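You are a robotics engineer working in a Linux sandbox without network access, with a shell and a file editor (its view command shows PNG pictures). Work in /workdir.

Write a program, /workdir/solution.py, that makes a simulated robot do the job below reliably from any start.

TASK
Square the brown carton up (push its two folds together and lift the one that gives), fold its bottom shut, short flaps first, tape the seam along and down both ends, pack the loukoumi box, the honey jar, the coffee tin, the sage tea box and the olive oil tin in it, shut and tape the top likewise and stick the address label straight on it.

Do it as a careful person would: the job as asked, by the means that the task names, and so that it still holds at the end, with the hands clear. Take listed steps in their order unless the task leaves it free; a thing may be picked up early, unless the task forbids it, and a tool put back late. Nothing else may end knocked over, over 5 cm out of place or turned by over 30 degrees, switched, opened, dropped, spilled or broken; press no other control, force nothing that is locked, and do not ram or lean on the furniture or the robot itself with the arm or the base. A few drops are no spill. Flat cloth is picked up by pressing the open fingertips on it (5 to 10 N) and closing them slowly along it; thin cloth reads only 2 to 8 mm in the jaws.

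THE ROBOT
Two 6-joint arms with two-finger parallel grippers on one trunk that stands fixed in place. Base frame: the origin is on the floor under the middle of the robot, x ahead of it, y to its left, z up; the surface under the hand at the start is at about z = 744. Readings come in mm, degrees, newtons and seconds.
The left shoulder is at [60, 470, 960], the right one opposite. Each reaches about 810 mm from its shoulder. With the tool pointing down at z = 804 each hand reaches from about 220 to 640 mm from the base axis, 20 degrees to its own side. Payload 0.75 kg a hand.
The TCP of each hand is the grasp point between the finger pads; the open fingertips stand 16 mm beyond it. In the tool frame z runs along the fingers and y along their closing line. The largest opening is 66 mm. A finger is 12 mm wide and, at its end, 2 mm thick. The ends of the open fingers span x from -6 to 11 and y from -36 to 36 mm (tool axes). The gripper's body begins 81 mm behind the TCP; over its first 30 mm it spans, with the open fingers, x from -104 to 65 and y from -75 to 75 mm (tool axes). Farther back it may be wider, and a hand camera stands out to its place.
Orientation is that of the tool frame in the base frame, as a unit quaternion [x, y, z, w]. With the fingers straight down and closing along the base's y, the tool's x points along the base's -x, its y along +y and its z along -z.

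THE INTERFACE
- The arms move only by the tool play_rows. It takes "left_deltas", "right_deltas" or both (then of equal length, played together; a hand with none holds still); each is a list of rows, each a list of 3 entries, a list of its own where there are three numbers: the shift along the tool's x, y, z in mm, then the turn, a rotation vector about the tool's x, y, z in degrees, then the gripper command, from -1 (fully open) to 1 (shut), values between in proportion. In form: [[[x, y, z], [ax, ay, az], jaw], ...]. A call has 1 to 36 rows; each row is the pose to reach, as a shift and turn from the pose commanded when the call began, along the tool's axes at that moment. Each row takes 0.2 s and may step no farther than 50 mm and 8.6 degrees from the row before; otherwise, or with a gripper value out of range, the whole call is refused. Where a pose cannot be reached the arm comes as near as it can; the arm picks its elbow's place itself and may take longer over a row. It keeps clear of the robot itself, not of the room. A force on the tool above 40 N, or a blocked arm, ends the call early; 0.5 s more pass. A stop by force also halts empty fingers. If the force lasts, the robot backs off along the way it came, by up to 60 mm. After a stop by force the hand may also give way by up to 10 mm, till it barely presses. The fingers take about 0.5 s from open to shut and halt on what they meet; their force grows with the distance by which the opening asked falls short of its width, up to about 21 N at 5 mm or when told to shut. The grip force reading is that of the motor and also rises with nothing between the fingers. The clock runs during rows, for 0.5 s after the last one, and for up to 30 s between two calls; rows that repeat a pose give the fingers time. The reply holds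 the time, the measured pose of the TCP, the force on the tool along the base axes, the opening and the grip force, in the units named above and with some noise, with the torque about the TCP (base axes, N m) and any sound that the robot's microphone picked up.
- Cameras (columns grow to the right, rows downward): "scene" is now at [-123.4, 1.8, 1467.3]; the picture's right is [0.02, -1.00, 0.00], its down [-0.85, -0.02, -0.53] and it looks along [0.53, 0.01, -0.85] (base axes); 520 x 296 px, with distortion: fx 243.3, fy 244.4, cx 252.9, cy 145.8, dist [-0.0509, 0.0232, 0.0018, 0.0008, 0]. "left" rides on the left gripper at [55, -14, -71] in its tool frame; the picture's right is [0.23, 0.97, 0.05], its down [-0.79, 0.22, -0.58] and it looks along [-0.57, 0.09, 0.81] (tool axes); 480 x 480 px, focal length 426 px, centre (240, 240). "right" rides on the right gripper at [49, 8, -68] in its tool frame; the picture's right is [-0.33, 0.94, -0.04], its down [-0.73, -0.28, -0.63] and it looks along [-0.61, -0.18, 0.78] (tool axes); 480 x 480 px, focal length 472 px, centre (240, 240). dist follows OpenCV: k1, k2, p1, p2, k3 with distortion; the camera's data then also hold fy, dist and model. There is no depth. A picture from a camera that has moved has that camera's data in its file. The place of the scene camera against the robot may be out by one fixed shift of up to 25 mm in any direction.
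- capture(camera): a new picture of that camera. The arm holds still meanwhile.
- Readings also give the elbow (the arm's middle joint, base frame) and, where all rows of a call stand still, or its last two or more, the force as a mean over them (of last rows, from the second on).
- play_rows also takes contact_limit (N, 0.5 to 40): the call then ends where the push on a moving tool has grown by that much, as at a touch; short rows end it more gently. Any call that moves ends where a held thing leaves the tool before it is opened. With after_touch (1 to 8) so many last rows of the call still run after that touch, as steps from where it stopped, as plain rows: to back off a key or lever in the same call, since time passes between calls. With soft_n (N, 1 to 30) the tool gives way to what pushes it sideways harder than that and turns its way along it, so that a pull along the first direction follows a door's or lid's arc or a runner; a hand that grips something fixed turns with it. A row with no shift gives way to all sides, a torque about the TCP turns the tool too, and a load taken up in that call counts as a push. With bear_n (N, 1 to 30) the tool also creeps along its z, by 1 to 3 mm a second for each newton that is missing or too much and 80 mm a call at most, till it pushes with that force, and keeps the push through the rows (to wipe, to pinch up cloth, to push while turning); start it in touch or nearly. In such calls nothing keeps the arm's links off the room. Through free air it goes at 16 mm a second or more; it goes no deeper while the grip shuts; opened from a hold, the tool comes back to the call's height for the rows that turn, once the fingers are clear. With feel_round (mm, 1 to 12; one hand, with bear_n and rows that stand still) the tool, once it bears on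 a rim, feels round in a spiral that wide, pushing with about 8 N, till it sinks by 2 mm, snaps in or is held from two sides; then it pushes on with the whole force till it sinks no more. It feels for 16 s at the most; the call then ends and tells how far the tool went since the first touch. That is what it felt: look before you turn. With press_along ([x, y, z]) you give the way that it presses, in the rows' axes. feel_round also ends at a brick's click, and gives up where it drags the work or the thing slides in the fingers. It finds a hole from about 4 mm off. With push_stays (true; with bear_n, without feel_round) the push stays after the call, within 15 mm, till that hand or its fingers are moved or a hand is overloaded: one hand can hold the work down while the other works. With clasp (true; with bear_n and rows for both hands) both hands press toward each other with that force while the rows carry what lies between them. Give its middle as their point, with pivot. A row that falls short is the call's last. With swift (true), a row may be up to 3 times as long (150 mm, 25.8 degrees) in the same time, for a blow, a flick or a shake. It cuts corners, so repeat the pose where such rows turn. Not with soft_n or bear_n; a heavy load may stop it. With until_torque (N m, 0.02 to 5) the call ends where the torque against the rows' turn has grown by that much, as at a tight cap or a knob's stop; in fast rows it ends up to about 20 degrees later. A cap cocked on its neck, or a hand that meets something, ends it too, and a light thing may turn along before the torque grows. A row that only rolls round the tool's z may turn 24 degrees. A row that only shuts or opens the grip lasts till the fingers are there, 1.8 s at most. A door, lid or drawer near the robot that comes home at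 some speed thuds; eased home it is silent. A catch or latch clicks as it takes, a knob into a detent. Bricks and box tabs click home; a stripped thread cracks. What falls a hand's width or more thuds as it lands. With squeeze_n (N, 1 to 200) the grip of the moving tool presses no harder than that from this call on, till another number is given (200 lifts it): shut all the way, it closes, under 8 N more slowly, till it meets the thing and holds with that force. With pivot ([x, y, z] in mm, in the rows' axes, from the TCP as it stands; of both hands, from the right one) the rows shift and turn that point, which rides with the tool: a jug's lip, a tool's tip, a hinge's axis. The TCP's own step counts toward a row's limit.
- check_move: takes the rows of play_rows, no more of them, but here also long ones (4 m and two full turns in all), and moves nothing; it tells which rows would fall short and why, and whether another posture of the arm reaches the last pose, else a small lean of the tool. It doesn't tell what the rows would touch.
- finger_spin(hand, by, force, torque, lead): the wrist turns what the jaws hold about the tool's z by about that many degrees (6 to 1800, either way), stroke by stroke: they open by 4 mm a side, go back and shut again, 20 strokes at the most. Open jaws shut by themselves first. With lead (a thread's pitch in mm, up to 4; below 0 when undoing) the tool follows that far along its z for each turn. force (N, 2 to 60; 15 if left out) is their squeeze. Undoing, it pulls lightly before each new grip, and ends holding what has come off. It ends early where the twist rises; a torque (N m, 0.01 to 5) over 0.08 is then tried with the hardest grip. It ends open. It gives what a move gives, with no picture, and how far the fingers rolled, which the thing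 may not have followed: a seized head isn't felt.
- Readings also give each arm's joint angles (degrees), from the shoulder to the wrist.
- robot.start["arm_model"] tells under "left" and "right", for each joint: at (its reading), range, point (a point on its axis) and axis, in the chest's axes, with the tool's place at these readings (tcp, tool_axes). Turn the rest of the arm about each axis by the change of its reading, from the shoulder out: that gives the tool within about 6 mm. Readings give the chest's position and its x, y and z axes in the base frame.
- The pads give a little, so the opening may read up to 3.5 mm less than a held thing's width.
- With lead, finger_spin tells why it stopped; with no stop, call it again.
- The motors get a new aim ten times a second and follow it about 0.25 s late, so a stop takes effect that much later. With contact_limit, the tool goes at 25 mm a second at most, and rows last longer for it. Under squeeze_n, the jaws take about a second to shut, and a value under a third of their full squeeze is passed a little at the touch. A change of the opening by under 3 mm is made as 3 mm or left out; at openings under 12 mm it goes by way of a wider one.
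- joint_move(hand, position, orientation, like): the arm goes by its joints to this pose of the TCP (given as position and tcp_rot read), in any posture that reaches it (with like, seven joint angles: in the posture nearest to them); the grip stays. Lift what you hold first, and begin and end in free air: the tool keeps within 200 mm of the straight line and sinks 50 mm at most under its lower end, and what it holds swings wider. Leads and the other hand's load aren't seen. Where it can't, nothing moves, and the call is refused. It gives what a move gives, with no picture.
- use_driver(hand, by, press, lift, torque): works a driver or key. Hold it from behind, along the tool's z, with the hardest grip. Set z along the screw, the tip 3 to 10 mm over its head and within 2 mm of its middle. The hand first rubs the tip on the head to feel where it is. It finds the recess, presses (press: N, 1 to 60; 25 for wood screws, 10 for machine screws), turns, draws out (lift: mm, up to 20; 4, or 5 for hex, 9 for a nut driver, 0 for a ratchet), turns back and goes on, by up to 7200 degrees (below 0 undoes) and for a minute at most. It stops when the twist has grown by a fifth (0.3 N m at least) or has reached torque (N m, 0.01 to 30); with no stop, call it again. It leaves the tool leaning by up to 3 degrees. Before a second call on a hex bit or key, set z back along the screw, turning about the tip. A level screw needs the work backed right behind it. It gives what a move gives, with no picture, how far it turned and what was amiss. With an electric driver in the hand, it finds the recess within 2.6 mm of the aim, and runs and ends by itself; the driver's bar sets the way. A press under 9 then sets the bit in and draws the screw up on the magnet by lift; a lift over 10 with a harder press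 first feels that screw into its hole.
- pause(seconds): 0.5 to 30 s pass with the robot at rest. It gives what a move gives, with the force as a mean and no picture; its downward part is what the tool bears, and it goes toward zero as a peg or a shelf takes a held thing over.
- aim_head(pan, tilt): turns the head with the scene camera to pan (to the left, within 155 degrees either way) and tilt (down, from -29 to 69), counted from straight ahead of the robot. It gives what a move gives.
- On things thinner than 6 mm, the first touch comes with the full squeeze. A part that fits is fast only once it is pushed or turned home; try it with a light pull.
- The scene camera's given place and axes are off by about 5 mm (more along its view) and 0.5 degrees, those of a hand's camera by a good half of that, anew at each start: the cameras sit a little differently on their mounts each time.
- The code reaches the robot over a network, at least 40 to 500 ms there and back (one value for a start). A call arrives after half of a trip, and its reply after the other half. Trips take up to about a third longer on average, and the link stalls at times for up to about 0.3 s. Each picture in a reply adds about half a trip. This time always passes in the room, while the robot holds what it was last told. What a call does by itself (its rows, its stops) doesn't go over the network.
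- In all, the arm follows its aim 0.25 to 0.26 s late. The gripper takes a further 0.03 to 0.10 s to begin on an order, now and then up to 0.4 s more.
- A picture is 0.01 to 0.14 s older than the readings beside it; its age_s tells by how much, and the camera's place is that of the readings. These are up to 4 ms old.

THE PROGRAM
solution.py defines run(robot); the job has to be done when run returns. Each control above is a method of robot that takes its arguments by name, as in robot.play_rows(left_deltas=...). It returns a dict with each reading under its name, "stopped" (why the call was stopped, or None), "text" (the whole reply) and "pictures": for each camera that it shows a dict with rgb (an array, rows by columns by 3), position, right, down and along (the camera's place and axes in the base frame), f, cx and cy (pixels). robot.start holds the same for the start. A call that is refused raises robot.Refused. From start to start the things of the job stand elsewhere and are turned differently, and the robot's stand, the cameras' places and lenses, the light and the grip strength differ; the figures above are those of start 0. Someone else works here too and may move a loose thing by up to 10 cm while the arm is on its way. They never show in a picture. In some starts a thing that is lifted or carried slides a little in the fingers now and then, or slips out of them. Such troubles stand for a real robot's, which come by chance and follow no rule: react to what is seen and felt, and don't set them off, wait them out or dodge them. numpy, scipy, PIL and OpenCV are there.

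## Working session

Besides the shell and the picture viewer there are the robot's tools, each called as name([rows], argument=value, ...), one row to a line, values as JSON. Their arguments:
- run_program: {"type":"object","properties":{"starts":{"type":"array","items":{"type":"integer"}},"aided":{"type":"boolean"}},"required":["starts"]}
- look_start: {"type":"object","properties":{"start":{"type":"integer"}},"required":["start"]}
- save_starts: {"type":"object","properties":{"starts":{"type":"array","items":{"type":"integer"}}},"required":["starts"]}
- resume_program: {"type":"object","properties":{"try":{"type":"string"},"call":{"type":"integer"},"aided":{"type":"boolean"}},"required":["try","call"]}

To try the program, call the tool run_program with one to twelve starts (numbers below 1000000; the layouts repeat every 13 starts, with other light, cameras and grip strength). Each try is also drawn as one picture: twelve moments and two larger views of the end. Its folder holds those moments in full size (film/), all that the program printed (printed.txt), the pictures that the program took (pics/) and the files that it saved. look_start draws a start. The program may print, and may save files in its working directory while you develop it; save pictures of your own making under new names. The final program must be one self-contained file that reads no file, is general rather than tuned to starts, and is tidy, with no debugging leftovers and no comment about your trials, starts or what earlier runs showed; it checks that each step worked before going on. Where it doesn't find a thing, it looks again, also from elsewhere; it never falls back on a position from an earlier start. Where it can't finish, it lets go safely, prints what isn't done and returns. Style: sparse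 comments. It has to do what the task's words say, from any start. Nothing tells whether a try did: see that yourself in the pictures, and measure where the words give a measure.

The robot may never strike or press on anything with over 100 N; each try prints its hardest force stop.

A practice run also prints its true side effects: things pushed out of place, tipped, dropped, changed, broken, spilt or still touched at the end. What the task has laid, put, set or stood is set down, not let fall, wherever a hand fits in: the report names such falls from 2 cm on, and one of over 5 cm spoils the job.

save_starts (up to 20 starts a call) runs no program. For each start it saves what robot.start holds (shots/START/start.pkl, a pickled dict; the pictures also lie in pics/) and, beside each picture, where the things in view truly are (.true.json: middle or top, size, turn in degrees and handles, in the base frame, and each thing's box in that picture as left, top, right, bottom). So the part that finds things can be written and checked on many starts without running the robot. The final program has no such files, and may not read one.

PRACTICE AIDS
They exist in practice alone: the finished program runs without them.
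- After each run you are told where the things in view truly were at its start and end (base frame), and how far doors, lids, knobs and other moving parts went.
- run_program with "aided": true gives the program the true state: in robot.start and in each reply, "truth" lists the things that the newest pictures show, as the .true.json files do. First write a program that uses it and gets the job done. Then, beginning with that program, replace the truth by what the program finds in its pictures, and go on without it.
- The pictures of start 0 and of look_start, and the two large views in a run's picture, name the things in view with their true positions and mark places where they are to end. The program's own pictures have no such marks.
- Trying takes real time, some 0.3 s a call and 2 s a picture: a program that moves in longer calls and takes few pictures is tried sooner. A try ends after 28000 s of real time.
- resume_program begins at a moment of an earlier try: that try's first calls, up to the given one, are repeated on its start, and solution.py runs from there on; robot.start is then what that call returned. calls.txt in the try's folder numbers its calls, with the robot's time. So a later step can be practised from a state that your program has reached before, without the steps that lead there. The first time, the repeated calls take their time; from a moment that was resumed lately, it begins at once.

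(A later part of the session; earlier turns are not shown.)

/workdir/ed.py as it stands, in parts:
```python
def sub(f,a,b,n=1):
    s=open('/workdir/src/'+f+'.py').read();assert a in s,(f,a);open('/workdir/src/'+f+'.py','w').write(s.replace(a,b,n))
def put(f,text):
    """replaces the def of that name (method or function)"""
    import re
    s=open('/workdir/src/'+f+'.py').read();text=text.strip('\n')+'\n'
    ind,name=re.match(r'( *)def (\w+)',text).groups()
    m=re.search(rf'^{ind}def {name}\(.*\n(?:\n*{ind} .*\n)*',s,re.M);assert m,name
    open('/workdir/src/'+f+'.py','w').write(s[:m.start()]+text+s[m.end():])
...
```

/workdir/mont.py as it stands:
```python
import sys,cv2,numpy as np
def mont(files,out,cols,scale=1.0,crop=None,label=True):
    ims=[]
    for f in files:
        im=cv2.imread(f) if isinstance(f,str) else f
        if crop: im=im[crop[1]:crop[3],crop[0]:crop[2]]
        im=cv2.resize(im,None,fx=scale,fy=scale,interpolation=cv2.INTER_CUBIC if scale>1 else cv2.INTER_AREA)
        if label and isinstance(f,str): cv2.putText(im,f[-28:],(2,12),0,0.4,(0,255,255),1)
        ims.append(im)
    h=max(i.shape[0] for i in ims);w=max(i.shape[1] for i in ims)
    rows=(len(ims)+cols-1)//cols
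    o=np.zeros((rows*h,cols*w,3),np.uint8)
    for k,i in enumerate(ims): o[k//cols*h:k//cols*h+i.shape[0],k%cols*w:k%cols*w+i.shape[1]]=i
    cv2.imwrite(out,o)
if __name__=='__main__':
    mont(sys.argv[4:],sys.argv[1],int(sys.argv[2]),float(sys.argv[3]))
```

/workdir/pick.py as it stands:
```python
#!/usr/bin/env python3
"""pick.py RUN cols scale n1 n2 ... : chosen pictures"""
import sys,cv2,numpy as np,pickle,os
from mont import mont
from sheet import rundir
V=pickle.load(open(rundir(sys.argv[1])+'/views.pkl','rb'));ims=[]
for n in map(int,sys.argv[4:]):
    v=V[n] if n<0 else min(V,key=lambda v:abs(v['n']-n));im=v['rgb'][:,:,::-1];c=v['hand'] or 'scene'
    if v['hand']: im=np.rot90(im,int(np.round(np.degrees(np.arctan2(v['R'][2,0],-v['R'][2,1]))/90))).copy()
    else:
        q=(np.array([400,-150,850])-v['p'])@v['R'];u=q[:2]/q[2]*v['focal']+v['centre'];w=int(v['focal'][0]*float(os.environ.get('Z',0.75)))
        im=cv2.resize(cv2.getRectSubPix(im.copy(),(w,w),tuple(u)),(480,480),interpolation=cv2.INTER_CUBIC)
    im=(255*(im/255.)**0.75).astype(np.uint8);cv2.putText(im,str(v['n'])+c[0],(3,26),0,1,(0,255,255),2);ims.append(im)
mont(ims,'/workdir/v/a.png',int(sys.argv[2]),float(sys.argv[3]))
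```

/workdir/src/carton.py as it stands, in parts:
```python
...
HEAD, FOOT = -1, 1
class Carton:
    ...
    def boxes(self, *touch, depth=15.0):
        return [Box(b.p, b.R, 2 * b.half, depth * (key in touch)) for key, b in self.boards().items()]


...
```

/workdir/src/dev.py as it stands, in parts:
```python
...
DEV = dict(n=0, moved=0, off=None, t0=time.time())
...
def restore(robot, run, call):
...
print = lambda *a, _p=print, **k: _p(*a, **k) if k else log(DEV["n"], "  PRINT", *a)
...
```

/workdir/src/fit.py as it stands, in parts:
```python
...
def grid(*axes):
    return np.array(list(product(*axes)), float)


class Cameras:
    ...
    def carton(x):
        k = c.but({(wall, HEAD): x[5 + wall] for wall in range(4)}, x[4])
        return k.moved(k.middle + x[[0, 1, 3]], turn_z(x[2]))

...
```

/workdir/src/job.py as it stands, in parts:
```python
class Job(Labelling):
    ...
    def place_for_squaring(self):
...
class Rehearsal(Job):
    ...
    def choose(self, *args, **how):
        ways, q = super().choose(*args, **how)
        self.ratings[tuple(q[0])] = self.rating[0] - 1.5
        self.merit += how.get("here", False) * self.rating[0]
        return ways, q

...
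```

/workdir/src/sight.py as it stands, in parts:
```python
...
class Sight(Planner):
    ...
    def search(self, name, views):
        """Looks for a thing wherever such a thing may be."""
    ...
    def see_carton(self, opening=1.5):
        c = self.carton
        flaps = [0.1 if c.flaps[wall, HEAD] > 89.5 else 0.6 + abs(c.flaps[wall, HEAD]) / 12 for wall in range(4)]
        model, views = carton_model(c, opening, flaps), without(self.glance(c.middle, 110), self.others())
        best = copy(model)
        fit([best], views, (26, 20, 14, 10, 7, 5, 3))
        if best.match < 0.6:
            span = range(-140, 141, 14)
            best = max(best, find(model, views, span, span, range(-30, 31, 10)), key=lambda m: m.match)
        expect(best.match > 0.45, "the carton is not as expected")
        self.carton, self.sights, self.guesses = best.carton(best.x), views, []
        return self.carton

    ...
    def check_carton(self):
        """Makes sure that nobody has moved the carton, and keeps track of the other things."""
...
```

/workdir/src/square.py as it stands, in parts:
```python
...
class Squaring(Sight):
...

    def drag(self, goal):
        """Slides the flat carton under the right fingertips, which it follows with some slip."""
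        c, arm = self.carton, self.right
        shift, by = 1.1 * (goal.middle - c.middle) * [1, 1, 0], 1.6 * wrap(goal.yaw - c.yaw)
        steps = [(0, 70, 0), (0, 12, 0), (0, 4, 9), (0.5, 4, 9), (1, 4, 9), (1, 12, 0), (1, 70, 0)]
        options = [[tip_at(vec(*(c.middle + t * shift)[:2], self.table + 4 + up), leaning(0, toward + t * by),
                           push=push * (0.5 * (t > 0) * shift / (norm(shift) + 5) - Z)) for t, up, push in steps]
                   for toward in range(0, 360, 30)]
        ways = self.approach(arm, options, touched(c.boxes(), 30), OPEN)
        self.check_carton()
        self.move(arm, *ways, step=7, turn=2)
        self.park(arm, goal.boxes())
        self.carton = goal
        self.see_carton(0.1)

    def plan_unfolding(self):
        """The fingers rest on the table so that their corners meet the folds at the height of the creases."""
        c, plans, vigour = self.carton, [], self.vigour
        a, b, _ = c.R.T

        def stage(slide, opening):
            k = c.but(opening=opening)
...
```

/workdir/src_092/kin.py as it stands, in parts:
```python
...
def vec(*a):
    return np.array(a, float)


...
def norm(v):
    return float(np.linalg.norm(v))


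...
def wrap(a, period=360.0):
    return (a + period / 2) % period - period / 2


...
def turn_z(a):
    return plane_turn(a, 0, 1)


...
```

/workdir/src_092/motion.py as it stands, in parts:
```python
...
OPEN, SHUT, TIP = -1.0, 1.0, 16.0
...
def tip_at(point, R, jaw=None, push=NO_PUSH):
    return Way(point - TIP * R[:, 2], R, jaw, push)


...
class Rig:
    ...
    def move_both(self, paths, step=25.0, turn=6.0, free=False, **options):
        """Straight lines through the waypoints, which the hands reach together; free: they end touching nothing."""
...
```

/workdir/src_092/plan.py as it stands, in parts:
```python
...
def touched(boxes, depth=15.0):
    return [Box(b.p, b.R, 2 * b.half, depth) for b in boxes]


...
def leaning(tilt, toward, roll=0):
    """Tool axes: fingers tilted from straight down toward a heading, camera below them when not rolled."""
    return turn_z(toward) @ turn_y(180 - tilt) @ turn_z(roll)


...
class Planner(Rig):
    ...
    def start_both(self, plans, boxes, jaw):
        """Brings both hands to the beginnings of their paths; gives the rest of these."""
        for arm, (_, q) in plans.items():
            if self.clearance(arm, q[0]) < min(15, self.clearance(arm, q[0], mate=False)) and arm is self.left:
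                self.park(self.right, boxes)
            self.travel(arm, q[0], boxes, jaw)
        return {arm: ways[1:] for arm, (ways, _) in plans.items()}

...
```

```bash
cd /workdir && ./lr 099:29 61 91 170 | grep -v pic| head -50; cat src/carton.py; python3 pick.py 099:29 3 1 61 63 67 
```

```text
61 r p [331 -480 1041] e [0.8 -0.1 0.8] F [8 -1 3] w 65.9
 found 7 off 0 -4 2 worst 1 1 4 C (0 -1 0) y-0.1 o-0 H[0 0 0 0]
== 61 square_up 142s
== 61 drag 144s
 chose r 1 of 12 score -1.0 gap 24.4 tilt 0 toward -2 [34 21 107 0 52 36]
62 r p [459 -264 835] e [2.7 2.9 0.2] F [-8 -3 2] w 65.9
 dbg still 91 261 1 0 0
64 r p [389 -246 802] e [-2.1 -1.6 -1 ] F [0 -1 -6] w 65.9
65 r p [389 -245 834] e [-1.5 -0.5 -1.1] F [-1 1 -7] w 65.9
 chose r 0 of 1 score -0.4 gap 169.2 tilt 0 toward -180 [-2 -17 112 0 85 -2]
66 r p [332 -478 1041] e [1.8 1.7 0.9] F [8 1 2] w 65.9
 C 67 (412 -241 751) y-76 t0 o2 H[1 0 0 0] 0.89/330 err (0 -1 1) y-0.3 o-0 H[1 nan 0 nan]
== 67 drag 164s
 chose r 1 of 12 score -0.9 gap 24.5 tilt 0 toward 3 [35 21 107 0 52 32]
68 r p [411 -242 836] e [-1.4 -0.5 0.8] F [-6 -5 1] w 65.9
 dbg still 88 283 0 0 0
70 r p [389 -243 815] e [-1.4 -1.6 -0.4] F [0 -0 -6] w 65.9
71 r p [389 -243 833] e [-0.9 -1.7 -1.5] F [0 -0 -6] w 65.9
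 chose r 0 of 1 score -0.4 gap 169.2 tilt 0 toward -180 [-2 -17 112 0 85 -2]
72 r p [329 -483 1041] e [-1 -2.8 0.8] F [8 -1 2] w 65.9
 C 73 (408 -238 751) y-76 t0 o2 H[2 0 -1 0] 0.90/330 err (0 -1 1) y-0.3 o-0 H[2 nan -1 nan]
== 73 drag 181s
 chose r 0 of 12 score -0.9 gap 24.5 tilt 0 toward -28 [34 24 103 0 54 61]
74 r p [408 -239 835] e [0.2 -0.7 0.4] F [-7 -5 2] w 65.9
 dbg still 90 271 0 0 0
76 r p [409 -238 823] e [1 0.5 0.9] F [0 0 -7] w 65.9
77 r p [408 -238 835] e [-0.1 0.5 0.1] F [2 -0 -6] w 65.9
 chose r 0 of 1 score -0.6 gap 169.2 tilt 0 toward -180 [-2 -17 112 0 85 -2]
78 r p [331 -480 1041] e [0.7 -0.1 1.2] F [8 0 2] w 65.9
 C 79 (411 -236 751) y-77 t0 o2 H[4 0 -1 0] 0.91/340 err (1 -1 1) y-0.3 o-0 H[4 nan -1 nan]
== 79 drag 199s
 chose r 2 of 12 score -0.9 gap 24.5 tilt 0 toward 35 [34 24 102 0 54 -1]
80 r p [410 -237 832] e [-0.6 -0.9 -2.6] F [-8 -5 2] w 65.9
 dbg still 88 324 0 0 0
82 r p [411 -236 823] e [-0 -0.3 0.5] F [0 1 -6] w 65.9
83 r p [410 -237 835] e [-0.3 -1 0.1] F [1 0 -6] w 65.9
 chose r 0 of 1 score -0.4 gap 169.2 tilt 0 toward -180 [-2 -17 112 0 85 -2]
84 r p [329 -478 1041] e [-0.9 1.7 1.1] F [8 -1 2] w 65.9
 C 85 (417 -230 751) y-80 t0 o2 H[5 0 -1 1] 0.90/349 err (0 -1 1) y-0.2 o-0 H[5 nan -1 nan]
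== 85 drag 217s
 chose r 2 of 12 score -0.9 gap 24.5 tilt 0 toward 38 [36 23 104 0 53 -3]
86 r p [417 -224 835] e [0 5.6 0.4] F [-4 -2 2] w 65.9
 dbg still 90 324 0 0 0
88 r p [395 -232 828] e [0.1 -1.8 -0.9] F [0 0 -6] w 65.9
89 r p [395 -232 834] e [0.1 -2.2 -0.6] F [0 0 -6] w 65.9
 chose r 0 of 1 score -0.4 gap 169.2 tilt 0 toward -180 [-2 -17 112 0 85 -2]
90 r p [329 -483 1039] e [-1.3 -2.7 -0.9] F [9 0 2] w 65.9
 C 91 (411 -227 751) y-80 t0 o2 H[7 1 -1 1] 0.91/345 err (0 -1 1) y-0.5 o-0 H[7 nan -1 nan]
== 91 unfold 233s
91 TROUBLE unfold no room to push the carton's folds together


# ---------------------------------------------------------------- the carton

LONG, SHORT, FLAP, BOARD = 240.0, 160.0, 81.0, 4.0
FRONT, RIGHT, BACK, LEFT = range(4)
HEAD, FOOT = -1, 1


class Carton:
    """p is the front wall's middle; the axes run to the right, from head to foot and toward the back wall.

    The head is the end that is being worked on: first the bottom, then the top."""

    def __init__(self, p, R, opening, flaps=None):
        self.p, self.R, self.opening = np.asarray(p, float), R, opening
        self.flaps = dict(flaps or {(wall, end): 0.0 for wall in range(4) for end in (HEAD, FOOT)})

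    def but(self, flaps=None, opening=None):
        return Carton(self.p, self.R, self.opening if opening is None else opening, {**self.flaps, **(flaps or {})})

    def folded(self, front, short, rear):
        return self.but({(wall, HEAD): angle for wall, angle in enumerate((front, short, rear, short))})

    def moved(self, middle, turn=np.eye(3)):
        return Carton(middle + turn @ (self.p - self.middle), turn @ self.R, self.opening, self.flaps)

    def half_turned(self):
        """The same carton, with its walls named from the other side."""
        return Carton(self.p + SHORT * self.across, self.R * [-1, 1, -1], self.opening,
                      {((wall + 2) % 4, end): f for (wall, end), f in self.flaps.items()})

    def upended(self):
        """The same carton, with its other end named the head."""
        return Carton(self.p + SHORT * self.across, self.R * [1, -1, -1], 180 - self.opening,
                      {((2 - wall) % 4, -end): f for (wall, end), f in self.flaps.items()})

    @property
    def yaw(self):
        return heading(self.R[:, 0])

    @property
    def stand(self):
        """The height of its middle when it stands on its foot."""
        return 52.5 if self.flaps[FRONT, FOOT] > 45 else 131.5

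    @property
    def lying(self):
        return abs(self.R[2, 1]) < 0.5

    @property
    def across(self):
        return self.R @ vec(cosd(self.opening), 0, sind(self.opening))

    @property
    def middle(self):
        return self.p + SHORT / 2 * self.across

    def wall(self, wall):
        """The middle of a wall's inner face, the way along it, its outward normal, its length and its height."""
        a, d = self.R[:, 0], self.across
        along = (a, d, -a, -d)[wall]
        p = self.middle + (-SHORT * d, LONG * a, SHORT * d, -LONG * a)[wall] / 2
        return p, along, np.cross(self.R[:, 1], along), (LONG, SHORT)[wall % 2], (101.0, 93.0)[wall % 2]

    def flap(self, wall, end, angle=None):
        """The middle of a flap's crease, the way along the crease, the way to its edge and its outward normal."""
        p, along, out, _, height = self.wall(wall)
        f, up = self.flaps[wall, end] if angle is None else angle, end * self.R[:, 1]
        return p + BOARD / 2 * out + height / 2 * up, along, up * cosd(f) - out * sind(f), out * cosd(f) + up * sind(f)

    def boards(self):
        boards = {}
        for wall in range(4):
            p, along, out, length, height = self.wall(wall)
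            boards[wall] = Box(p + BOARD / 2 * out, np.column_stack([along, self.R[:, 1], out]), (length, height, BOARD))
            for end in (HEAD, FOOT):
                p, along, way, out = self.flap(wall, end)
                boards[wall, end] = Box(p + FLAP / 2 * way, np.column_stack([along, way, out]),
                                        (length - 8, FLAP, BOARD))
        return boards

    def boxes(self, *touch, depth=15.0):
        return [Box(b.p, b.R, 2 * b.half, depth * (key in touch)) for key, b in self.boards().items()]


class Thing:
    """p is its middle; its length lies along yaw."""

    def __init__(self, name, p, yaw, size):
        self.name, self.p, self.yaw, self.size = name, np.asarray(p, float), yaw, np.asarray(size, float)
        self.round = name in ("honey jar", "coffee tin")

    def at(self, p, yaw):
        return Thing(self.name, p, yaw, self.size)

    def box(self):
        return Box(self.p, turn_z(self.yaw), self.size * (vec(.9, .9, 1) if self.round else 1))
```

View /workdir/v/a.png

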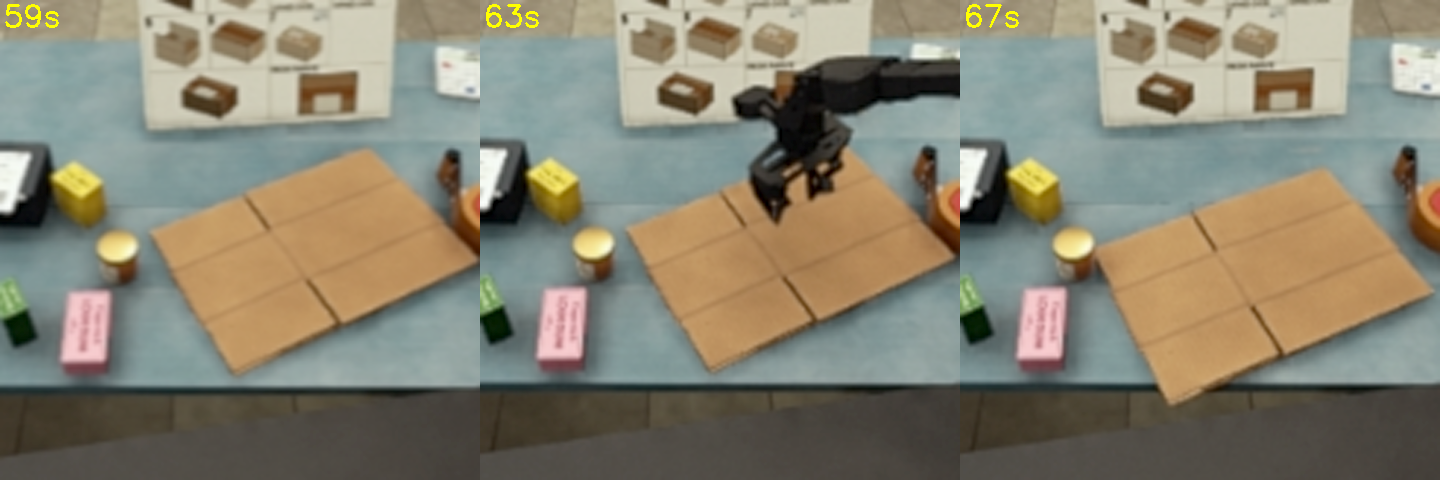

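```bash
cd /workdir && cat ed.py e2.py e3.py ph.py; cat src/fit.py
```

```text
def sub(f,a,b,n=1):
    s=open('/workdir/src/'+f+'.py').read();assert a in s,(f,a);open('/workdir/src/'+f+'.py','w').write(s.replace(a,b,n))
def put(f,text):
    """replaces the def of that name (method or function)"""
    import re
    s=open('/workdir/src/'+f+'.py').read();text=text.strip('\n')+'\n'
    ind,name=re.match(r'( *)def (\w+)',text).groups()
    m=re.search(rf'^{ind}def {name}\(.*\n(?:\n*{ind} .*\n)*',s,re.M);assert m,name
    open('/workdir/src/'+f+'.py','w').write(s[:m.start()]+text+s[m.end():])
def cut(f,name):
    import re
    s=open('/workdir/src/'+f+'.py').read();m=re.search(rf'^( *)def {name}\(.*\n(?:\n*\1 .*\n)*\n?',s,re.M);open('/workdir/src/'+f+'.py','w').write(s[:m.start()]+s[m.end():])
def main(robot):
    g=restore(robot,'091_start2',499)
    for f in PH[5:]: f(g)
    return g
def main(robot):
    g=Job(robot);g.survey();g.square_up()
    return g
PH=list(STEPS.values())[1:]+[Job.let_go]


# ---------------------------------------------------------------- fitting shapes to pictures

# Log red/green, log blue/green and log brightness, counted from the table's: means, then spreads.
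PAINTS = {"table": (0, 0, -.1, .045, .05, .3), "brown": (.38, -.55, 0, .075, .14, .5),
          "orange": (.62, -.95, .1, .09, .26, .5), "red": (1.1, -.15, -.2, .24, .2, .6),
          "pink": (.5, -.05, .3, .12, .06, .5), "gold": (.23, -.55, .4, .06, .2, .3),
          "yellow": (.27, -1.3, .3, .08, .2, .5), "green": (-.3, -.5, -.6, .15, .2, .6),
          "white": (.11, -.1, .6, .04, .055, .17), "glare": (.03, -.1, .68, .05, .09, .1),
          "maroon": (.65, -.05, -.9, .16, .11, .3)}


def tones(rgb):
    r, g, b = np.moveaxis(np.log(cv2.GaussianBlur(rgb.astype(np.float32), (0, 0), 0.6) + 25), 2, 0)
    return np.dstack([r - g, b - g, np.maximum(np.maximum(r, g), b)])


def painted(view, paints):
    """For each pixel, how likely it has one of these paints."""
    def unlike(paint):
        mean, spread = np.float32(PAINTS[paint]).reshape(2, 3)
        off = view.tones - mean
        lost = cut * np.maximum(np.minimum(-off[..., 0], 0.35 - off[..., 2]), 0)
        return (((off + lost[..., None] * np.float32([1, 0, 1])) / spread) ** 2).sum(2)

    if paints not in view.maps:
        cut = view.rgb[..., 0] > 249    # over-exposed red is truly brighter
        rival = 10 if "table" in paints else np.minimum(unlike("table"), 10)
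        view.maps[paints] = 0.5 + 0.5 * np.tanh((rival - np.min([unlike(p) for p in paints], 0)) / 4)
        view.maps[paints][(view.rgb.min(2) > 249) & ("glare" in paints)] = 1
    return view.maps[paints]


def pick(image, pixels):
    """The image's values at an array of pixels; zero outside."""
    flat = np.clip(pixels, -9, 9999).reshape(-1, 1, 2).astype(np.float32)
    parts = [cv2.remap(image.astype(np.float32, copy=False), flat[k:k + 30000], None, cv2.INTER_LINEAR)
             for k in range(0, len(flat), 30000)]
    return np.concatenate(parts).reshape(*pixels.shape[:-1], *image.shape[2:])


def corners(p, R, size, sides=4):
    """The corners of a box or, with more sides, of a cylinder."""
    a = (np.arange(2 * sides) + 0.5) * 360 / sides
    ring = np.column_stack([cosd(a), sind(a)]) * (2 ** 0.5 if sides == 4 else 1.01)
    return p + (np.column_stack([ring, np.repeat([-1, 1], sides)]) * np.asarray(size) / 2) @ R.T


class Model:
    """shape(x) gives the corners of convex parts; x is expected within spread of its first value."""

    def __init__(self, shape, x, spread, *paints):
        self.shape, self.paints, self.spread = shape, paints, vec(*spread)
        self.x, self.mean = vec(*x), vec(*x)
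        self.hits = self.tries = 0

    @property
    def match(self):
        return self.hits / (self.tries + 3)

    def points(self, x):
        return np.vstack(self.shape(x))


def outline(view, parts):
    """Places on the outline, as weights of the corners, and their outward normals."""
    mask, first, spans, pixels = np.zeros(view.free.shape, np.uint8), 0, [], view.project(np.vstack(parts))
    for part in parts:
        u = pixels[first:first + len(part)]
        if ((part - view.p) @ view.R[:, 2]).min() > 25:
            hull = cv2.convexHull(u.astype(np.float32), returnPoints=False)[:, 0]
            cv2.fillConvexPoly(mask, u[hull].round().astype(np.int32), 1)
            ends = np.r_[0, np.cumsum(np.linalg.norm(u[np.roll(hull, -1)] - u[hull], axis=1))]
            at = np.interp(np.arange(1, ends[-1], 6 if view.hand else 1.5), ends, np.arange(len(ends)))
            k = at.astype(int)
            spans += zip(first + hull[k], first + np.roll(hull, -1)[k], at - k)
        first += len(part)
    if not spans:
        return np.zeros((0, first)), np.zeros((0, 2))
    i, j, t = map(np.array, zip(*spans))
    way = pixels[j] - pixels[i]
    at, normal = pixels[i] + t[:, None] * way, way[:, ::-1] * [1, -1] / np.linalg.norm(way, axis=1, keepdims=True)
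    ok = (pick(mask, at + 2 * normal) < 0.2) & (pick(view.free, at) > 0.99)
    every = np.eye(first)
    return every[i[ok]] * (1 - t[ok, None]) + every[j[ok]] * t[ok, None], normal[ok]


def edges(view, model, reach):
    """Where the paint ends, within reach (mm) of the outline: corner weights, normals, pixels, places tried."""
    parts = model.shape(model.x)
    weights, normal = outline(view, parts)
    if not len(normal):
        return weights, normal, normal, 0
    points = np.vstack(parts)
    at = weights @ view.project(points)
    n = int(np.clip(reach * view.focal[0] / norm(points.mean(0) - view.p), 2, 60)) + 4
    steps, rows = np.arange(-n, n + 1.0), np.arange(len(at))
    line = at[:, None] + steps[:, None] * normal[:, None]
    paint, free = pick(painted(view, model.paints), line), pick(view.free, line)
    drop = cv2.filter2D(paint, -1, np.float32([[1, 1, 1, 0, -1, -1, -1]]) / 3) * cv2.erode(free, np.ones((1, 7)))
    run = np.cumsum((paint - 0.35) * free, 1)
    beyond = (np.maximum.accumulate(run[:, ::-1], 1)[:, ::-1] - run) / n
    best = 4 + (drop * (1 - 0.4 * (steps / n) ** 2) - 2 * beyond)[:, 4:-4].argmax(1)
    near = pick(view.rgb, line[rows[:, None], best[:, None] + np.arange(-4, 5)])
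    slope = np.maximum(np.einsum("nkc,nc->nk", near[:, :-2] - near[:, 2:], near[:, 1] - near[:, -2]), 0)
    peak = 1 + slope[:, 1:-1].argmax(1)
    a, b, c = (slope[rows, peak + k] for k in (-1, 0, 1))
    offset = steps[best] + peak - 3 + np.clip((c - a) / np.maximum(4 * b - 2 * a - 2 * c, 1), -1, 1)
    ok = (drop - beyond)[rows, best] > 0.42
    return weights[ok], normal[ok], (at + offset[:, None] * normal)[ok], len(at)


def fit(models, views, reaches=(14, 10, 7, 5, 3, 3), cameras=None):
    """Fits the models' outlines; cameras, if given, is refined along with them."""
    sizes = np.cumsum([0] + [len(m.x) for m in models])
    own = sizes[-1]
    for reach in reaches:
        H = np.diag(np.r_[np.concatenate([m.spread ** -2 for m in models]), np.zeros(len(cameras.x) if cameras else 0)])
        g = np.r_[np.concatenate([(m.x - m.mean) / m.spread ** 2 for m in models]), np.zeros(len(H) - own)]
        if cameras:
            H[own:, own:], g[own:] = cameras.sure, cameras.sure @ (cameras.x - cameras.mean)
        nudged = [cameras.nudged(v) if cameras else ([], []) for v in views]
        for m, first in zip(models, sizes):
            points = m.points(m.x)
            moved = np.array([m.points(m.x + 0.01 * e) for e in np.eye(len(m.x))])
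            m.hits = m.tries = 0
            for v, (columns, others) in zip(views, nudged):
                weights, normal, seen, tries = edges(v, m, reach)
                u = v.project(points)
                r = ((weights @ u - seen) * normal).sum(1)
                rates = np.array([*v.project(moved.reshape(-1, 3)).reshape(len(m.x), -1, 2),
                                  *[o.project(points) for o in others]]) - u
                J = 100 * ((weights @ rates) * normal).sum(2)
                zoom = v.focal[0] / np.linalg.norm(weights @ points - v.p, axis=1)
                w = (0.5 if v.hand else 2) / (1 + (r / (0.5 + 0.25 * reach * zoom)) ** 2) / (1 if cameras else 1 + zoom ** 3)
                k = np.r_[first:first + len(m.x), own + np.array(columns, int)]
                H[np.ix_(k, k)] += (J * w) @ J.T
                g[k] += (J * w) @ r
                m.hits, m.tries = m.hits + (np.abs(r) < 0.7 + 1.5 * zoom).sum(), m.tries + tries
        step = -np.linalg.solve(H, g)
        for m, first in zip(models, sizes):
            m.x = m.x + step[first:first + len(m.x)]
        if cameras:
            cameras.x = cameras.x + step[own:]
            cameras.place(views)


def likely_places(model, views, xs, ys, turns):
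    """Values of x, which begins with place and yaw, at which the model has more of its paint than around."""
    shifts, shares = grid(xs, ys), []
    for turn in turns:
        parts = model.shape(model.x + turn * (np.arange(len(model.x)) == 2))
        inner = np.vstack([p.mean(0) + k * (p[::1 + len(p) // 9] - p.mean(0))
                           for p in parts for k in ((0.7,) if np.ptp(p, axis=0).max() < 350 else (0.3, 0.6, 0.8, 0.93))])
        places = (np.column_stack([shifts, np.zeros(len(shifts))])[:, None] + inner).reshape(-1, 3)
        yes, count = 0, 0.5 * len(inner)
        for v in views:
            u = v.project(places).reshape(len(shifts), -1, 2)
            yes = yes + pick(v.free * painted(v, model.paints), u).sum(1) * (1 if v.hand else 2)
            count = count + pick(0.3 + 0.7 * v.free, u).sum(1) * (1 if v.hand else 2)
        shares.append(yes / count)
    share = np.max(shares, 0).reshape(len(xs), -1).astype(np.float32)
    span = int(1.5 * np.ptp(inner[:, :2], axis=0).max() / (xs[1] - xs[0])) | 1
    merit = (share - 0.7 * cv2.morphologyEx(share, cv2.MORPH_OPEN, np.ones((span, span)))).ravel()
    while merit.max() > 0.05:
        k = merit.argmax()
        merit[np.linalg.norm(shifts - shifts[k], axis=1) < 35] = 0
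        yield model.x + np.r_[shifts[k], turns[np.argmax(shares, 0)[k]], np.zeros(len(model.x) - 3)]


def find(model, views, xs, ys, turns=(0,), spins=(0,), reaches=(26, 20, 14, 10, 7, 5, 3)):
    """Fits the model at the likeliest places, in each of the spins, till its outline is there."""
    best = copy(model)
    for _, x in zip(range(8), likely_places(model, views, xs, ys, turns)):
        for spin in spins:
            m = copy(model)
            m.x = m.mean = x + spin * (np.arange(len(x)) == 2)
            fit([m], views, reaches)
            best = max(best, m, key=lambda k: k.match - 0.002 * norm((k.x - k.mean) / k.spread) ** 2)
        if best.match > 0.55:
            break
    return best


def without(views, parts):
    """The views with these convex parts blanked out."""
    views = [copy(v) for v in views]
    for v in views:
        mask = np.zeros(v.free.shape, np.uint8)
        for part in parts:
            if ((part - v.p) @ v.R[:, 2]).min() > 10:
                cv2.fillConvexPoly(mask, cv2.convexHull(v.project(part).round().astype(np.int32)), 1)
        v.free = v.free & (cv2.dilate(mask, np.ones((3, 3))) == 0)
    return views


def grid(*axes):
    return np.array(list(product(*axes)), float)


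class Cameras:
    """Both arms' trims, then the scene camera's shift and turn."""

    def __init__(self, trims, covariance):
        self.x = self.mean = np.r_[trims.ravel(), np.zeros(6)]
        self.sure = np.diag(np.r_[np.tile(SPREAD, 2), [15.0] * 3, [0.5] * 3] ** -2)
        self.sure[:-6, :-6] = 0.7 * self.sure[:-6, :-6] + 0.3 * np.linalg.inv(covariance)

    def columns(self, hand):
        n = len(SPREAD)
        return np.arange(*{"left": (0, n), "right": (n, 2 * n), None: (2 * n, 2 * n + 6)}[hand])

    def place(self, views):
        for v in views:
            v.place(self.x[self.columns(v.hand)])

    def nudged(self, view):
        k = self.columns(view.hand)
        return k, [copy(view).place(self.x[k] + 0.01 * e) for e in np.eye(len(k))]


# Usual size and paints.
GOODS = {"loukoumi box": ((100, 52, 33), "pink"), "honey jar": ((53, 53, 64), "gold", "orange"),
         "coffee tin": ((55, 55, 72), "red", "maroon", "white", "glare"), "sage tea box": ((62, 42, 70), "yellow"),
         "olive oil tin": ((52, 34, 72), "green")}
GUN, LABEL = "red tape gun", "address label"
GUN_BLOCKS = [((35, 5), (112, 120, 58)), ((115, -40), (80, 55, 58)), ((-88, -16.5), (134, 26, 34))]
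GUN_BALLS = [(138, -52, 15, 14), (138, -52, 43, 14), (35, 8.5, 29, 56), (95, -30, 29, 30), (-40, -16.5, 29, 18)]
FRINGE = 1.7    # by which things are larger than their paint


def gun_parts(p, R):
    return [corners(p + R @ vec(35, 8.5, 29), R, (108, 108, 48), 24), corners(p + R @ vec(-90, -16.5, 29), R, (125, 22, 30))]


def thing_model(thing, slack=0.001):
    """Also has thing(x); slack is the share by which the size may differ."""
    def moved(x):
        size = x[[3, 3 if thing.round else 4, 5]]
        if thing.name not in GOODS:
            return thing.at((*x[:2], thing.p[2] + x[5] - thing.size[2]), x[2])
        return Thing(thing.name, (*x[:2], thing.p[2] + (x[5] - thing.size[2]) / 2), 0 if thing.round else x[2], size)

    def shape(x):
        t = moved(x)
        if t.name == GUN:
            return gun_parts(t.p - 29 * Z, turn_z(t.yaw))
        return [corners(t.p, turn_z(t.yaw), t.size - FRINGE * (t.name in GOODS), 20 if t.round else 4)]

    spread = slack * (thing.size if thing.name in GOODS else np.full(3, 60))
    paints = {GUN: ("orange", "red"), LABEL: ("white", "glare")}.get(thing.name) or GOODS[thing.name][1:]
    model = Model(shape, [*thing.p[:2], thing.yaw, *thing.size], [30, 30, 30, *spread], *paints)
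    model.thing = moved
    return model


def leaflet_model(table):
    def shape(x):
        R = turn_z(x[2]) @ turn_y(29)
        return [corners(vec(*x[:2], table) + 151 * R[:, 2], R, (2, 420, 302))]

    return Model(shape, [0, 0, 0], [40, 40, 20], "white")


def carton_parts(c):
    return [corners(b.p, b.R, 2 * b.half) for b in c.boxes()]


def carton_model(c, opening, flaps=(0.1,) * 4, height=0.02):
    """Also has carton(x); opening and flaps are how far these may differ from c."""
    def carton(x):
        k = c.but({(wall, HEAD): x[5 + wall] for wall in range(4)}, x[4])
        return k.moved(k.middle + x[[0, 1, 3]], turn_z(x[2]))

    model = Model(lambda x: carton_parts(carton(x)),
                  [0, 0, 0, 0, c.opening, *[c.flaps[wall, HEAD] for wall in range(4)]],
                  [30, 30, 15, height, opening, *flaps], "brown")
    model.carton = carton
    return model
```

```bash
cd /workdir && cp -r src src_099 && cat > t.py <<'E'
from ed import *
put('square','''
    def drag(self, goal):
        """Slides the flat carton under the fingertips of both hands."""
        c, plans = self.carton, {}
        steps = [(0, 100, 0, 0), (0, 14, 0, 0), (0, 4, 6, 0), (0, 4, 6, 5), (1, 4, 6, 5), (1, 4, 6, 0), (1, 14, 0, 0), (1, 100, 0, 0)]

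        def way(arm, R, t, up, press, pull):
            a, b = (vec(*(k.middle - 120 * arm.side * k.R[:, 0])[:2], self.table + 4 + up) for k in (c, goal))
            return tip_at(a + t * (b - a), turn_z(t * wrap(goal.yaw - c.yaw)) @ R, push=pull * (b - a) / (norm(b - a) + 5) - press * Z)

        leans = grid((0, 15, 30, 45), range(0, 360, 30), (0, 180))
        for arm in self.arms:
            plans[arm] = self.choose(arm, [[way(arm, leaning(*lean), *s) for s in steps] for lean in leans],
                                     touched(c.boxes(), 40), 66, 0.05 * leans[:, 0], mate=False)
        paths = self.start_both(plans, c.boxes(), OPEN)
        self.check_carton()
        self.debug("goal", goal.middle, goal.yaw)
        self.move_both(paths, step=6, turn=2)
        self.carton = goal
        self.see_carton(0.1)
''')
E
python3 t.py; cat > e2.py <<'E'
def main(robot):
    g=restore(robot,'099_start29',61)
    DEV['slow']=6
    for k in range(3):
        goal=g.place_for_squaring()
        if np.allclose(goal.p, g.carton.p): break
        g.drag(goal); DEV['slow']=0
    return g
E
./mk e2.py
```

```text
(no output)
```

resume_program(try="runs/099_start29", call=61, aided=true)

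```text
start 29: the program ran to its end; ended at 221 s after 34 calls; force stops 0; side effects: none; picture: runs/100_start29/film.png
truly, at the start (base frame, mm): brown carton middle [436.0, -185.0, 744.0], turned -73.0 degrees; loukoumi box middle [358.0, 63.0, 760.0], turned 173.0 degrees; brown carton inside top [393.0, -199.0, 826.0], turned -73.0 degrees; honey jar middle [461.0, 13.0, 772.0], turned -168.0 degrees; coffee tin middle [420.0, 298.0, 779.0], turned -4.0 degrees; sage tea box middle [583.0, 60.0, 778.0], turned 40.0 degrees; olive oil tin middle [387.0, 153.0, 779.0], turned -159.0 degrees; address label middle [595.0, 176.0, 817.0], turned -103.0 degrees; brown carton left bottom flap middle [340.0, -173.0, 751.0], turned to 0.0 degrees (shut 90.0, open 0.0); brown carton front bottom flap middle [348.0, -213.0, 744.0], turned to 0.0 degrees (shut 90.0, open 0.0); brown carton left wall middle [424.0, -147.0, 751.0], turned to 2.0 degrees (shut 90.0, open 0.0); brown carton left top flap middle [507.0, -121.0, 751.0], turned to 0.0 degrees (shut 90.0, open 0.0); brown carton back bottom flap middle [396.0, -365.0, 753.0], turned to 0.0 degrees (shut 90.0, open 0.0); brown carton front top flap middle [523.0, -158.0, 744.0], turned to 0.0 degrees (shut 90.0, open 0.0); brown carton back wall middle [483.0, -338.0, 753.0], turned to 178.0 degrees (shut 90.0, open 0.0); label feeder middle [620.0, 170.0, 780.0], turned -103.0 degrees
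truly, at the end (base frame, mm): loukoumi box middle [358.0, 63.0, 760.0], turned 173.0 degrees; brown carton inside top [367.0, -149.0, 826.0], turned -91.0 degrees; honey jar middle [461.0, 13.0, 772.0], turned -168.0 degrees; coffee tin middle [420.0, 298.0, 779.0], turned -4.0 degrees; olive oil tin middle [387.0, 153.0, 779.0], turned -159.0 degrees; address label middle [595.0, 176.0, 817.0], turned -103.0 degrees; brown carton left wall middle [413.0, -110.0, 751.0], turned to 2.0 degrees (shut 90.0, open 0.0); brown carton back wall middle [408.0, -310.0, 753.0], turned to 178.0 degrees (shut 90.0, open 0.0); brown carton left top flap middle [500.0, -112.0, 751.0], turned to 0.0 degrees (shut 90.0, open 0.0); brown carton left bottom flap middle [325.0, -108.0, 751.0], turned to 0.0 degrees (shut 90.0, open 0.0); brown carton back bottom flap middle [316.0, -307.0, 753.0], turned to 0.0 degrees (shut 90.0, open 0.0); brown carton back top flap middle [499.0, -312.0, 753.0], turned to 0.0 degrees (shut 90.0, open 0.0); brown carton front top flap middle [503.0, -152.0, 744.0], turned to 0.0 degrees (shut 90.0, open 0.0); brown carton front bottom flap middle [320.0, -148.0, 744.0], turned to 0.1 degrees (shut 90.0, open 0.0); red tape gun middle [426.0, -562.0, 771.0], turned 40.0 degrees; label feeder middle [620.0, 170.0, 780.0], turned -103.0 degrees
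truly, parts that move: brown carton left bottom flap turns from 90 (shut) to 0 (open) degrees: 0 at the start, 0 to 0 on the way, 0 at the end; brown carton front bottom flap turns from 90 (shut) to 0 (open) degrees: 0 at the start, 0 to 0.1 on the way, 0.1 at the end; brown carton left wall turns from 90 (shut) to 0 (open) degrees: 2 at the start, 2 to 2 on the way, 2 at the end; brown carton left top flap turns from 90 (shut) to 0 (open) degrees: 0 at the start, 0 to 0 on the way, 0 at the end; brown carton back bottom flap turns from 90 (shut) to 0 (open) degrees: 0 at the start, 0 to 0 on the way, 0 at the end; brown carton front top flap turns from 90 (shut) to 0 (open) degrees: 0 at the start, 0 to 0 on the way, 0 at the end; brown carton back wall turns from 90 (shut) to 0 (open) degrees: 178 at the start, 178 to 178 on the way, 178 at the end; brown carton back top flap turns from 90 (shut) to 0 (open) degrees: 0 at the start, 0 to 0 on the way, 0 at the end
```

```bash
cd /workdir && ./lr 100:29 61 191 170 | grep -v pic| head -70
```

```text
== 61 drag 94s
 chose l 92 of 96 score -10.8 gap 12.5 tilt 45 toward -80 [55 50 62 35 32 -50]
62 l p [412 -145 863] e [-4.7 -3.4 2.7] F [-7 10 2] w 65.9
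 chose r 0 of 96 score -1.0 gap 26.7 tilt 0 toward -20 [17 9 118 0 52 37]
63 r p [491 -380 866] e [-0.5 1.5 1 ] F [-9 -1 1] w 65.9
 dbg still 90 212 3 0 -1
 dbg goal 397 -247 751 -93
65 l p [415 -141 822] e [-1.6 1.2 -3.7] F [-3 3 3] w 65.9
65 r p [492 -381 832] e [0.8 0.8 1.1] F [2 -1 4] w 65.9
 spy 66 (457 -266 751) y-73 t0 o2 H[0 nan 0 0] tips -121 -2 59 | 120 1 65 F -3 3 3 | 2 -1 4
67 l p [417 -142 794] e [0.8 -0.1 2.8] F [-4 8 4] w 65.9
67 r p [492 -380 797] e [0.6 1.2 0.5] F [2 0 4] w 65.9
 spy 68 (457 -266 751) y-73 t0 o2 H[0 nan 0 0] tips -119 0 32 | 120 0 30 F -4 8 4 | 2 0 4
69 l p [419 -144 772] e [2.3 -1.8 7.7] F [-11 19 18] w 65.9
69 r p [493 -381 772] e [1.2 0.7 3.4] F [4 -0 20] w 65.6
 spy 70 (458 -268 751) y-73 t0 o2 H[0 nan 0 0] tips -119 1 10 | 118 0 6 F -11 19 18 | 4 0 20
71 l p [412 -137 772] e [0.1 -2.9 8.1] F [5 -10 4] w 65.9
71 r p [467 -380 773] e [3.8 -3.1 3.9] F [13 -1 4] w 65.9
 spy 72 (446 -265 751) y-76 t0 o2 H[0 nan 0 0] tips -121 0 11 | 117 -6 6 F 5 -10 4 | 13 -1 4
73 l p [408 -127 772] e [0.9 -1.2 8.3] F [10 -11 5] w 65.9
73 r p [435 -374 773] e [5.4 -1.9 3.9] F [10 -0 8] w 65.9
 spy 74 (428 -258 751) y-82 t0 o2 H[0 nan 0 0] tips -121 -1 11 | 116 -9 6 F 10 -11 5 | 10 0 8
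75 l p [404 -120 772] e [1.7 -2.6 8.3] F [8 -10 4] w 65.8
75 r p [402 -368 773] e [5.5 -0.9 4.5] F [12 1 8] w 65.9
 spy 76 (410 -253 751) y-89 t0 o2 H[0 nan 0 0] tips -122 -1 11 | 115 -11 7 F 8 -10 4 | 12 1 8
77 l p [401 -115 779] e [0.2 0.2 -0.7] F [9 -12 -8] w 65.9
77 r p [393 -366 786] e [2.5 0 1.4] F [7 2 -6] w 65.9
 spy 78 (406 -250 751) y-90 t0 o2 H[0 nan 0 0] tips -123 -2 17 | 117 -13 20 F 9 -12 -8 | 7 2 -6
79 l p [401 -115 812] e [-0.3 0.7 -1.9] F [9 -13 -8] w 65.9
79 r p [391 -366 821] e [0.9 -0.1 1.7] F [1 0 -7] w 65.9
 spy 80 (406 -250 751) y-90 t0 o2 H[0 nan 0 0] tips -124 -3 50 | 117 -15 54 F 9 -13 -8 | 1 0 -7
81 l p [402 -116 849] e [1 -0.6 0.4] F [1 -3 -6] w 65.9
81 r p [391 -367 855] e [0.2 -0.1 1.7] F [1 -0 -7] w 65.9
 spy 82 (406 -250 751) y-90 t0 o2 H[0 nan 0 0] tips -123 -1 87 | 117 -15 89 F 1 -3 -6 | 1 0 -7
83 l p [402 -117 861] e [1.2 -1 0.5] F [2 -3 -7] w 65.9
83 r p [391 -366 865] e [0.4 -0 0.1] F [0 -0 -7] w 65.9
 spy 84 (406 -250 751) y-90 t0 o2 H[0 nan 0 0] tips -122 -1 98 | 117 -15 99 F 2 -3 -7 | 0 0 -7
 C 87 (406 -251 751) y-90 t0 o2 H[1 0 -1 0] 0.88/396 err (1 -1 1) y-0.5 o-0 H[1 nan -1 0]
== 87 drag 141s
 chose l 68 of 96 score -9.3 gap 20.3 tilt 30 toward -63 [58 54 47 3 49 -6]
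88 l p [405 -122 863] e [2.3 1.9 0.4] F [-11 17 1] w 65.9
 chose r 11 of 96 score -0.5 gap 35.0 tilt 0 toward 147 [19 12 115 0 53 52]
89 r p [405 -370 864] e [-0.4 0.6 -0.9] F [-8 -1 -0] w 65.9
 dbg still 90 235 1 -1 0
 dbg goal 406 -231 751 -93
91 l p [411 -104 829] e [2.4 0 0.5] F [3 -3 -6] w 65.9
91 r p [400 -351 831] e [0.1 -0.1 0.2] F [0 -0 -6] w 65.9
92 l p [412 -104 865] e [2.9 -0.5 1.9] F [2 -3 -6] w 65.9
92 r p [400 -350 866] e [0.3 0.3 0.7] F [1 -0 -7] w 65.9
 C 95 (408 -234 751) y-92 t0 o2 H[4 1 -1 0] 0.94/413 err (1 -1 0) y-0.3 o-0 H[4 nan -1 0]
== 95 end 163s
```

```bash
cd /workdir && cat > t.py <<'E'
from ed import *
sub('square','(1, 4, 6, 5), (1, 4, 6, 0), (1, 14, 0, 0), (1, 100, 0, 0)]','(1, 4, 6, 5), (1, 4, 6, 0), (1, 14, 0, 0), (1, 100, 0, 0)]')
sub('square','k.middle - 120 * arm.side * k.R[:, 0]','k.middle - (20 + 135 * arm.side) * k.R[:, 0]')
sub('square','a + t * (b - a), turn_z','a + 1.1 * t * (b - a), turn_z')
sub('sight','flaps = [0.1 if c.flaps[wall, HEAD] > 89.5 else 0.6 + abs(c.flaps[wall, HEAD]) / 12 for wall in range(4)]','flaps = [0.1 if c.flaps[w, HEAD] > 89.5 or c.opening < 10 else 0.6 + abs(c.flaps[w, HEAD]) / 12 for w in range(4)]')
E
python3 t.py; for r in runs/09[3-9]_*; do [ -f $r/log.txt ] && awk '/chose l .* of 18 score/{f=1;c=$0} f&&/ l p /{l=$0} f&&/   C /{print substr(l,1,75); print substr($0,1,140);f=0}' $r/log.txt | tr -s ' ' | paste - - | python3 -c "
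import sys,re,numpy as np
for l in sys.stdin:
    a,b=l.split('\t');n=[float(x) for x in re.findall(r'-?\d+\.?\d*',a)];m=re.search(r'\((.*?)\) y(-?\d+).*H\[90 90 90 90\].*H\[(.*)\]',b)
    if not m: continue
    c=np.array(m[1].split(),float);y=np.radians(float(m[2]));d=np.array(n[1:4])-c
    print('$r'[5:],int(n[0]),'e',n[4:7],'s %.0f n %.0f'%(d[0]*np.cos(y)+d[1]*np.sin(y),-d[0]*np.sin(y)+d[1]*np.cos(y)),m[3])
"; done
```

```text
093_start13 150 e [1.2, -0.0, -0.3] s -104 n 3 0 0 0 0
093_start13 236 e [0.0, 0.2, -0.5] s -104 n -1 0 0 0 0
093_start20 159 e [-0.1, 0.4, -0.5] s -103 n -11 0 nan 0 0
093_start20 231 e [0.7, -0.5, -0.8] s -103 n -4 0 nan 0 0
093_start22 237 e [-2.5, -3.9, 3.6] s -99 n -4 0 0 0 0
093_start22 307 e [0.2, 0.7, 2.8] s -102 n 2 0 nan 0 0
097_start13 226 e [1.5, 0.5, -0.5] s -105 n -3 0 0 0 0
097_start13 308 e [0.2, -0.0, -0.2] s -105 n -2 0 0 0 0
097_start20 194 e [-0.1, 0.4, -0.8] s -103 n -6 0 nan 0 0
097_start20 260 e [1.0, -2.3, 4.9] s -102 n -9 0 nan 0 0
097_start22 271 e [-0.7, -1.0, 3.1] s -100 n -1 0 0 0 0
097_start22 335 e [-0.1, 0.4, 2.8] s -101 n 0 0 0 0 0
097_start23 183 e [-0.1, -0.5, 5.0] s -104 n 0 0 0 0 0
097_start23 270 e [-0.5, 0.2, -0.7] s -105 n -0 0 0 0 0
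097_start23 554 e [1.7, -1.0, 5.0] s -102 n 2 0 0 0 0
097_start23 643 e [1.0, -0.9, 4.6] s -103 n 2 0 0 0 0
097_start23 680 e [0.2, 1.2, -0.7] s -295 n 160 0 0 0 nan
098_start27 161 e [-0.6, -1.8, 3.3] s -98 n -1 0 0 0 0
098_start27 214 e [0.7, -1.0, 3.5] s -99 n -0 0 0 0 0
098_start27 286 e [0.2, -1.4, -1.0] s -103 n -1 0 0 0 0
098_start31 160 e [0.2, -1.9, 4.8] s -101 n -4 0 0 0 0
098_start31 231 e [1.1, -0.6, 3.4] s -99 n -0 0 0 0 0
098_start31 463 e [1.3, -0.9, -1.0] s -99 n -0 0 nan 0 0
098_start31 534 e [-0.2, 0.2, 3.3] s -100 n 2 0 0 0 0
098_start34 165 e [-0.2, -2.4, 4.4] s -100 n -1 0 nan 0 0
098_start34 237 e [-0.7, -1.7, -0.1] s -102 n -1 0 nan 0 0
098_start37 156 e [1.1, -0.7, 5.0] s -104 n 1 0 0 0 0
098_start37 255 e [-0.3, -1.1, -1.1] s -102 n -0 0 0 0 0
099_start27 160 e [-0.2, -1.1, 3.2] s -98 n 2 0 0 0 0
099_start27 238 e [0.1, 0.3, -0.9] s -104 n 1 0 0 0 0
099_start27 475 e [-1.0, -1.0, -1.3] s -99 n 0 0 0 0 0
099_start27 581 e [-1.3, -0.1, 3.0] s -102 n -0 0 0 0 0
099_start27 646 e [-1.5, 0.4, 3.2] s -101 n -1 0 0 0 0
099_start29 271 e [1.8, -0.4, -0.8] s -103 n -6 0 0 0 0
099_start29 348 e [-0.9, 0.6, -0.9] s -104 n -2 0 0 0 0
099_start29 617 e [2.3, 0.3, 0.8] s -101 n 3 2 0 2 0
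099_start29 700 e [0.3, 0.1, -1.2] s -101 n 2 0 0 0 0
099_start32 182 e [0.6, -1.7, 3.3] s -98 n -0 0 0 0 0
099_start32 258 e [0.2, 0.7, 3.3] s -101 n -2 0 0 0 0
099_start32 527 e [17.8, 7.7, 6.6] s -101 n 39 7 1 19 1
099_start34 180 e [-0.0, -2.0, 4.4] s -100 n -0 0 nan 0 0
099_start34 257 e [-0.8, -0.7, -0.3] s -102 n -3 0 nan 0 0
099_start34 492 e [-2.0, -2.7, -0.2] s -99 n -2 0 0 0 0
099_start34 575 e [-1.2, -0.3, 4.0] s -102 n 0 0 nan 0 0
```

```bash
cd /workdir && grep -h TROUBLE runs/09[0-9]_*/log.txt | sed -E 's/^[0-9]+ +TROUBLE //; s/\(the readings.*//; s/row [0-9]+/row/' | cut -c1-130 | sort | uniq -c | sort -rn | head -40; python3 - <<'E'
import pickle,sys
sys.path.insert(0,'/workdir')
from off import *
R=pickle.load(open('/workdir/runs/099_start32/rec.pkl','rb'))
for r in R:
    if r['n'] in (64,495): print(r['r']['stopped'], r['r']['right_ft_force'],len(r['kw']['right_deltas']))
E
```

```text
      7 see_carton the carton is not as expected
      7 pack the loukoumi box does not go down
      5 fold_flaps the arm was stopped in row (right hand): the force on the tool passed its limit at 40 N 
      3 unfold the carton's folds do not give
      3 unfold no room to push the carton's folds together
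      3 pack the carton has moved
      3 fold_flaps the arm was stopped in row (right hand): the force on the tool passed its limit at 42 N 
      3 at_best_spot there is no room to work on the carton
      2 lay_strip the tape does not lie along the seam and down the end
      2 confirm the loukoumi box has moved
      2 bring_near the carton has moved
      2 bring_near no way to fetch the coffee tin
      1 unfold the arm was stopped in row (right hand): the force on the tool passed its limit at 56 N 
      1 unfold the arm was stopped in row (right hand): the force on the tool passed its limit at 47 N 
      1 unfold the arm was stopped in row (right hand): the force on the tool passed its limit at 45 N 
      1 shut the carton does not get to its place
      1 see_gun the tape gun is not in the hand as expected
      1 pack the arm was stopped in row (right hand): the force on the tool passed its limit at 40 N 
      1 pack missed the honey jar
      1 let_go the arm was stopped in row (right hand): the held thing left the tool
      1 lay_strip the red tape gun has moved
      1 fold_flaps the arm was stopped: stopped in row (right hand): the force on the tool passed its limit at 40 N 
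      1 fold_flaps the arm was stopped in row (right hand): the force on the tool passed its limit at 44 N 
      1 finish_top the carton does not get to its place
      1 drag the arm was stopped in row (right hand): the force on the tool passed its limit at 40 N 
      1 confirm the coffee tin is no longer there
      1 confirm the coffee tin has moved
      1 bring_near the arm was stopped in row (left hand): the held thing left the tool
stopped in row 15 (right hand): the force on the tool passed its limit at 40 N (the readings are from after the stop); the commanded pose is now the measured one [5.7, 5.5, -1.9] 35
stopped in row 20 (right hand): the force on the tool passed its limit at 40 N (the readings are from after the stop); the commanded pose is now the measured one [-0.9, -2.4, 4.5] 36
```

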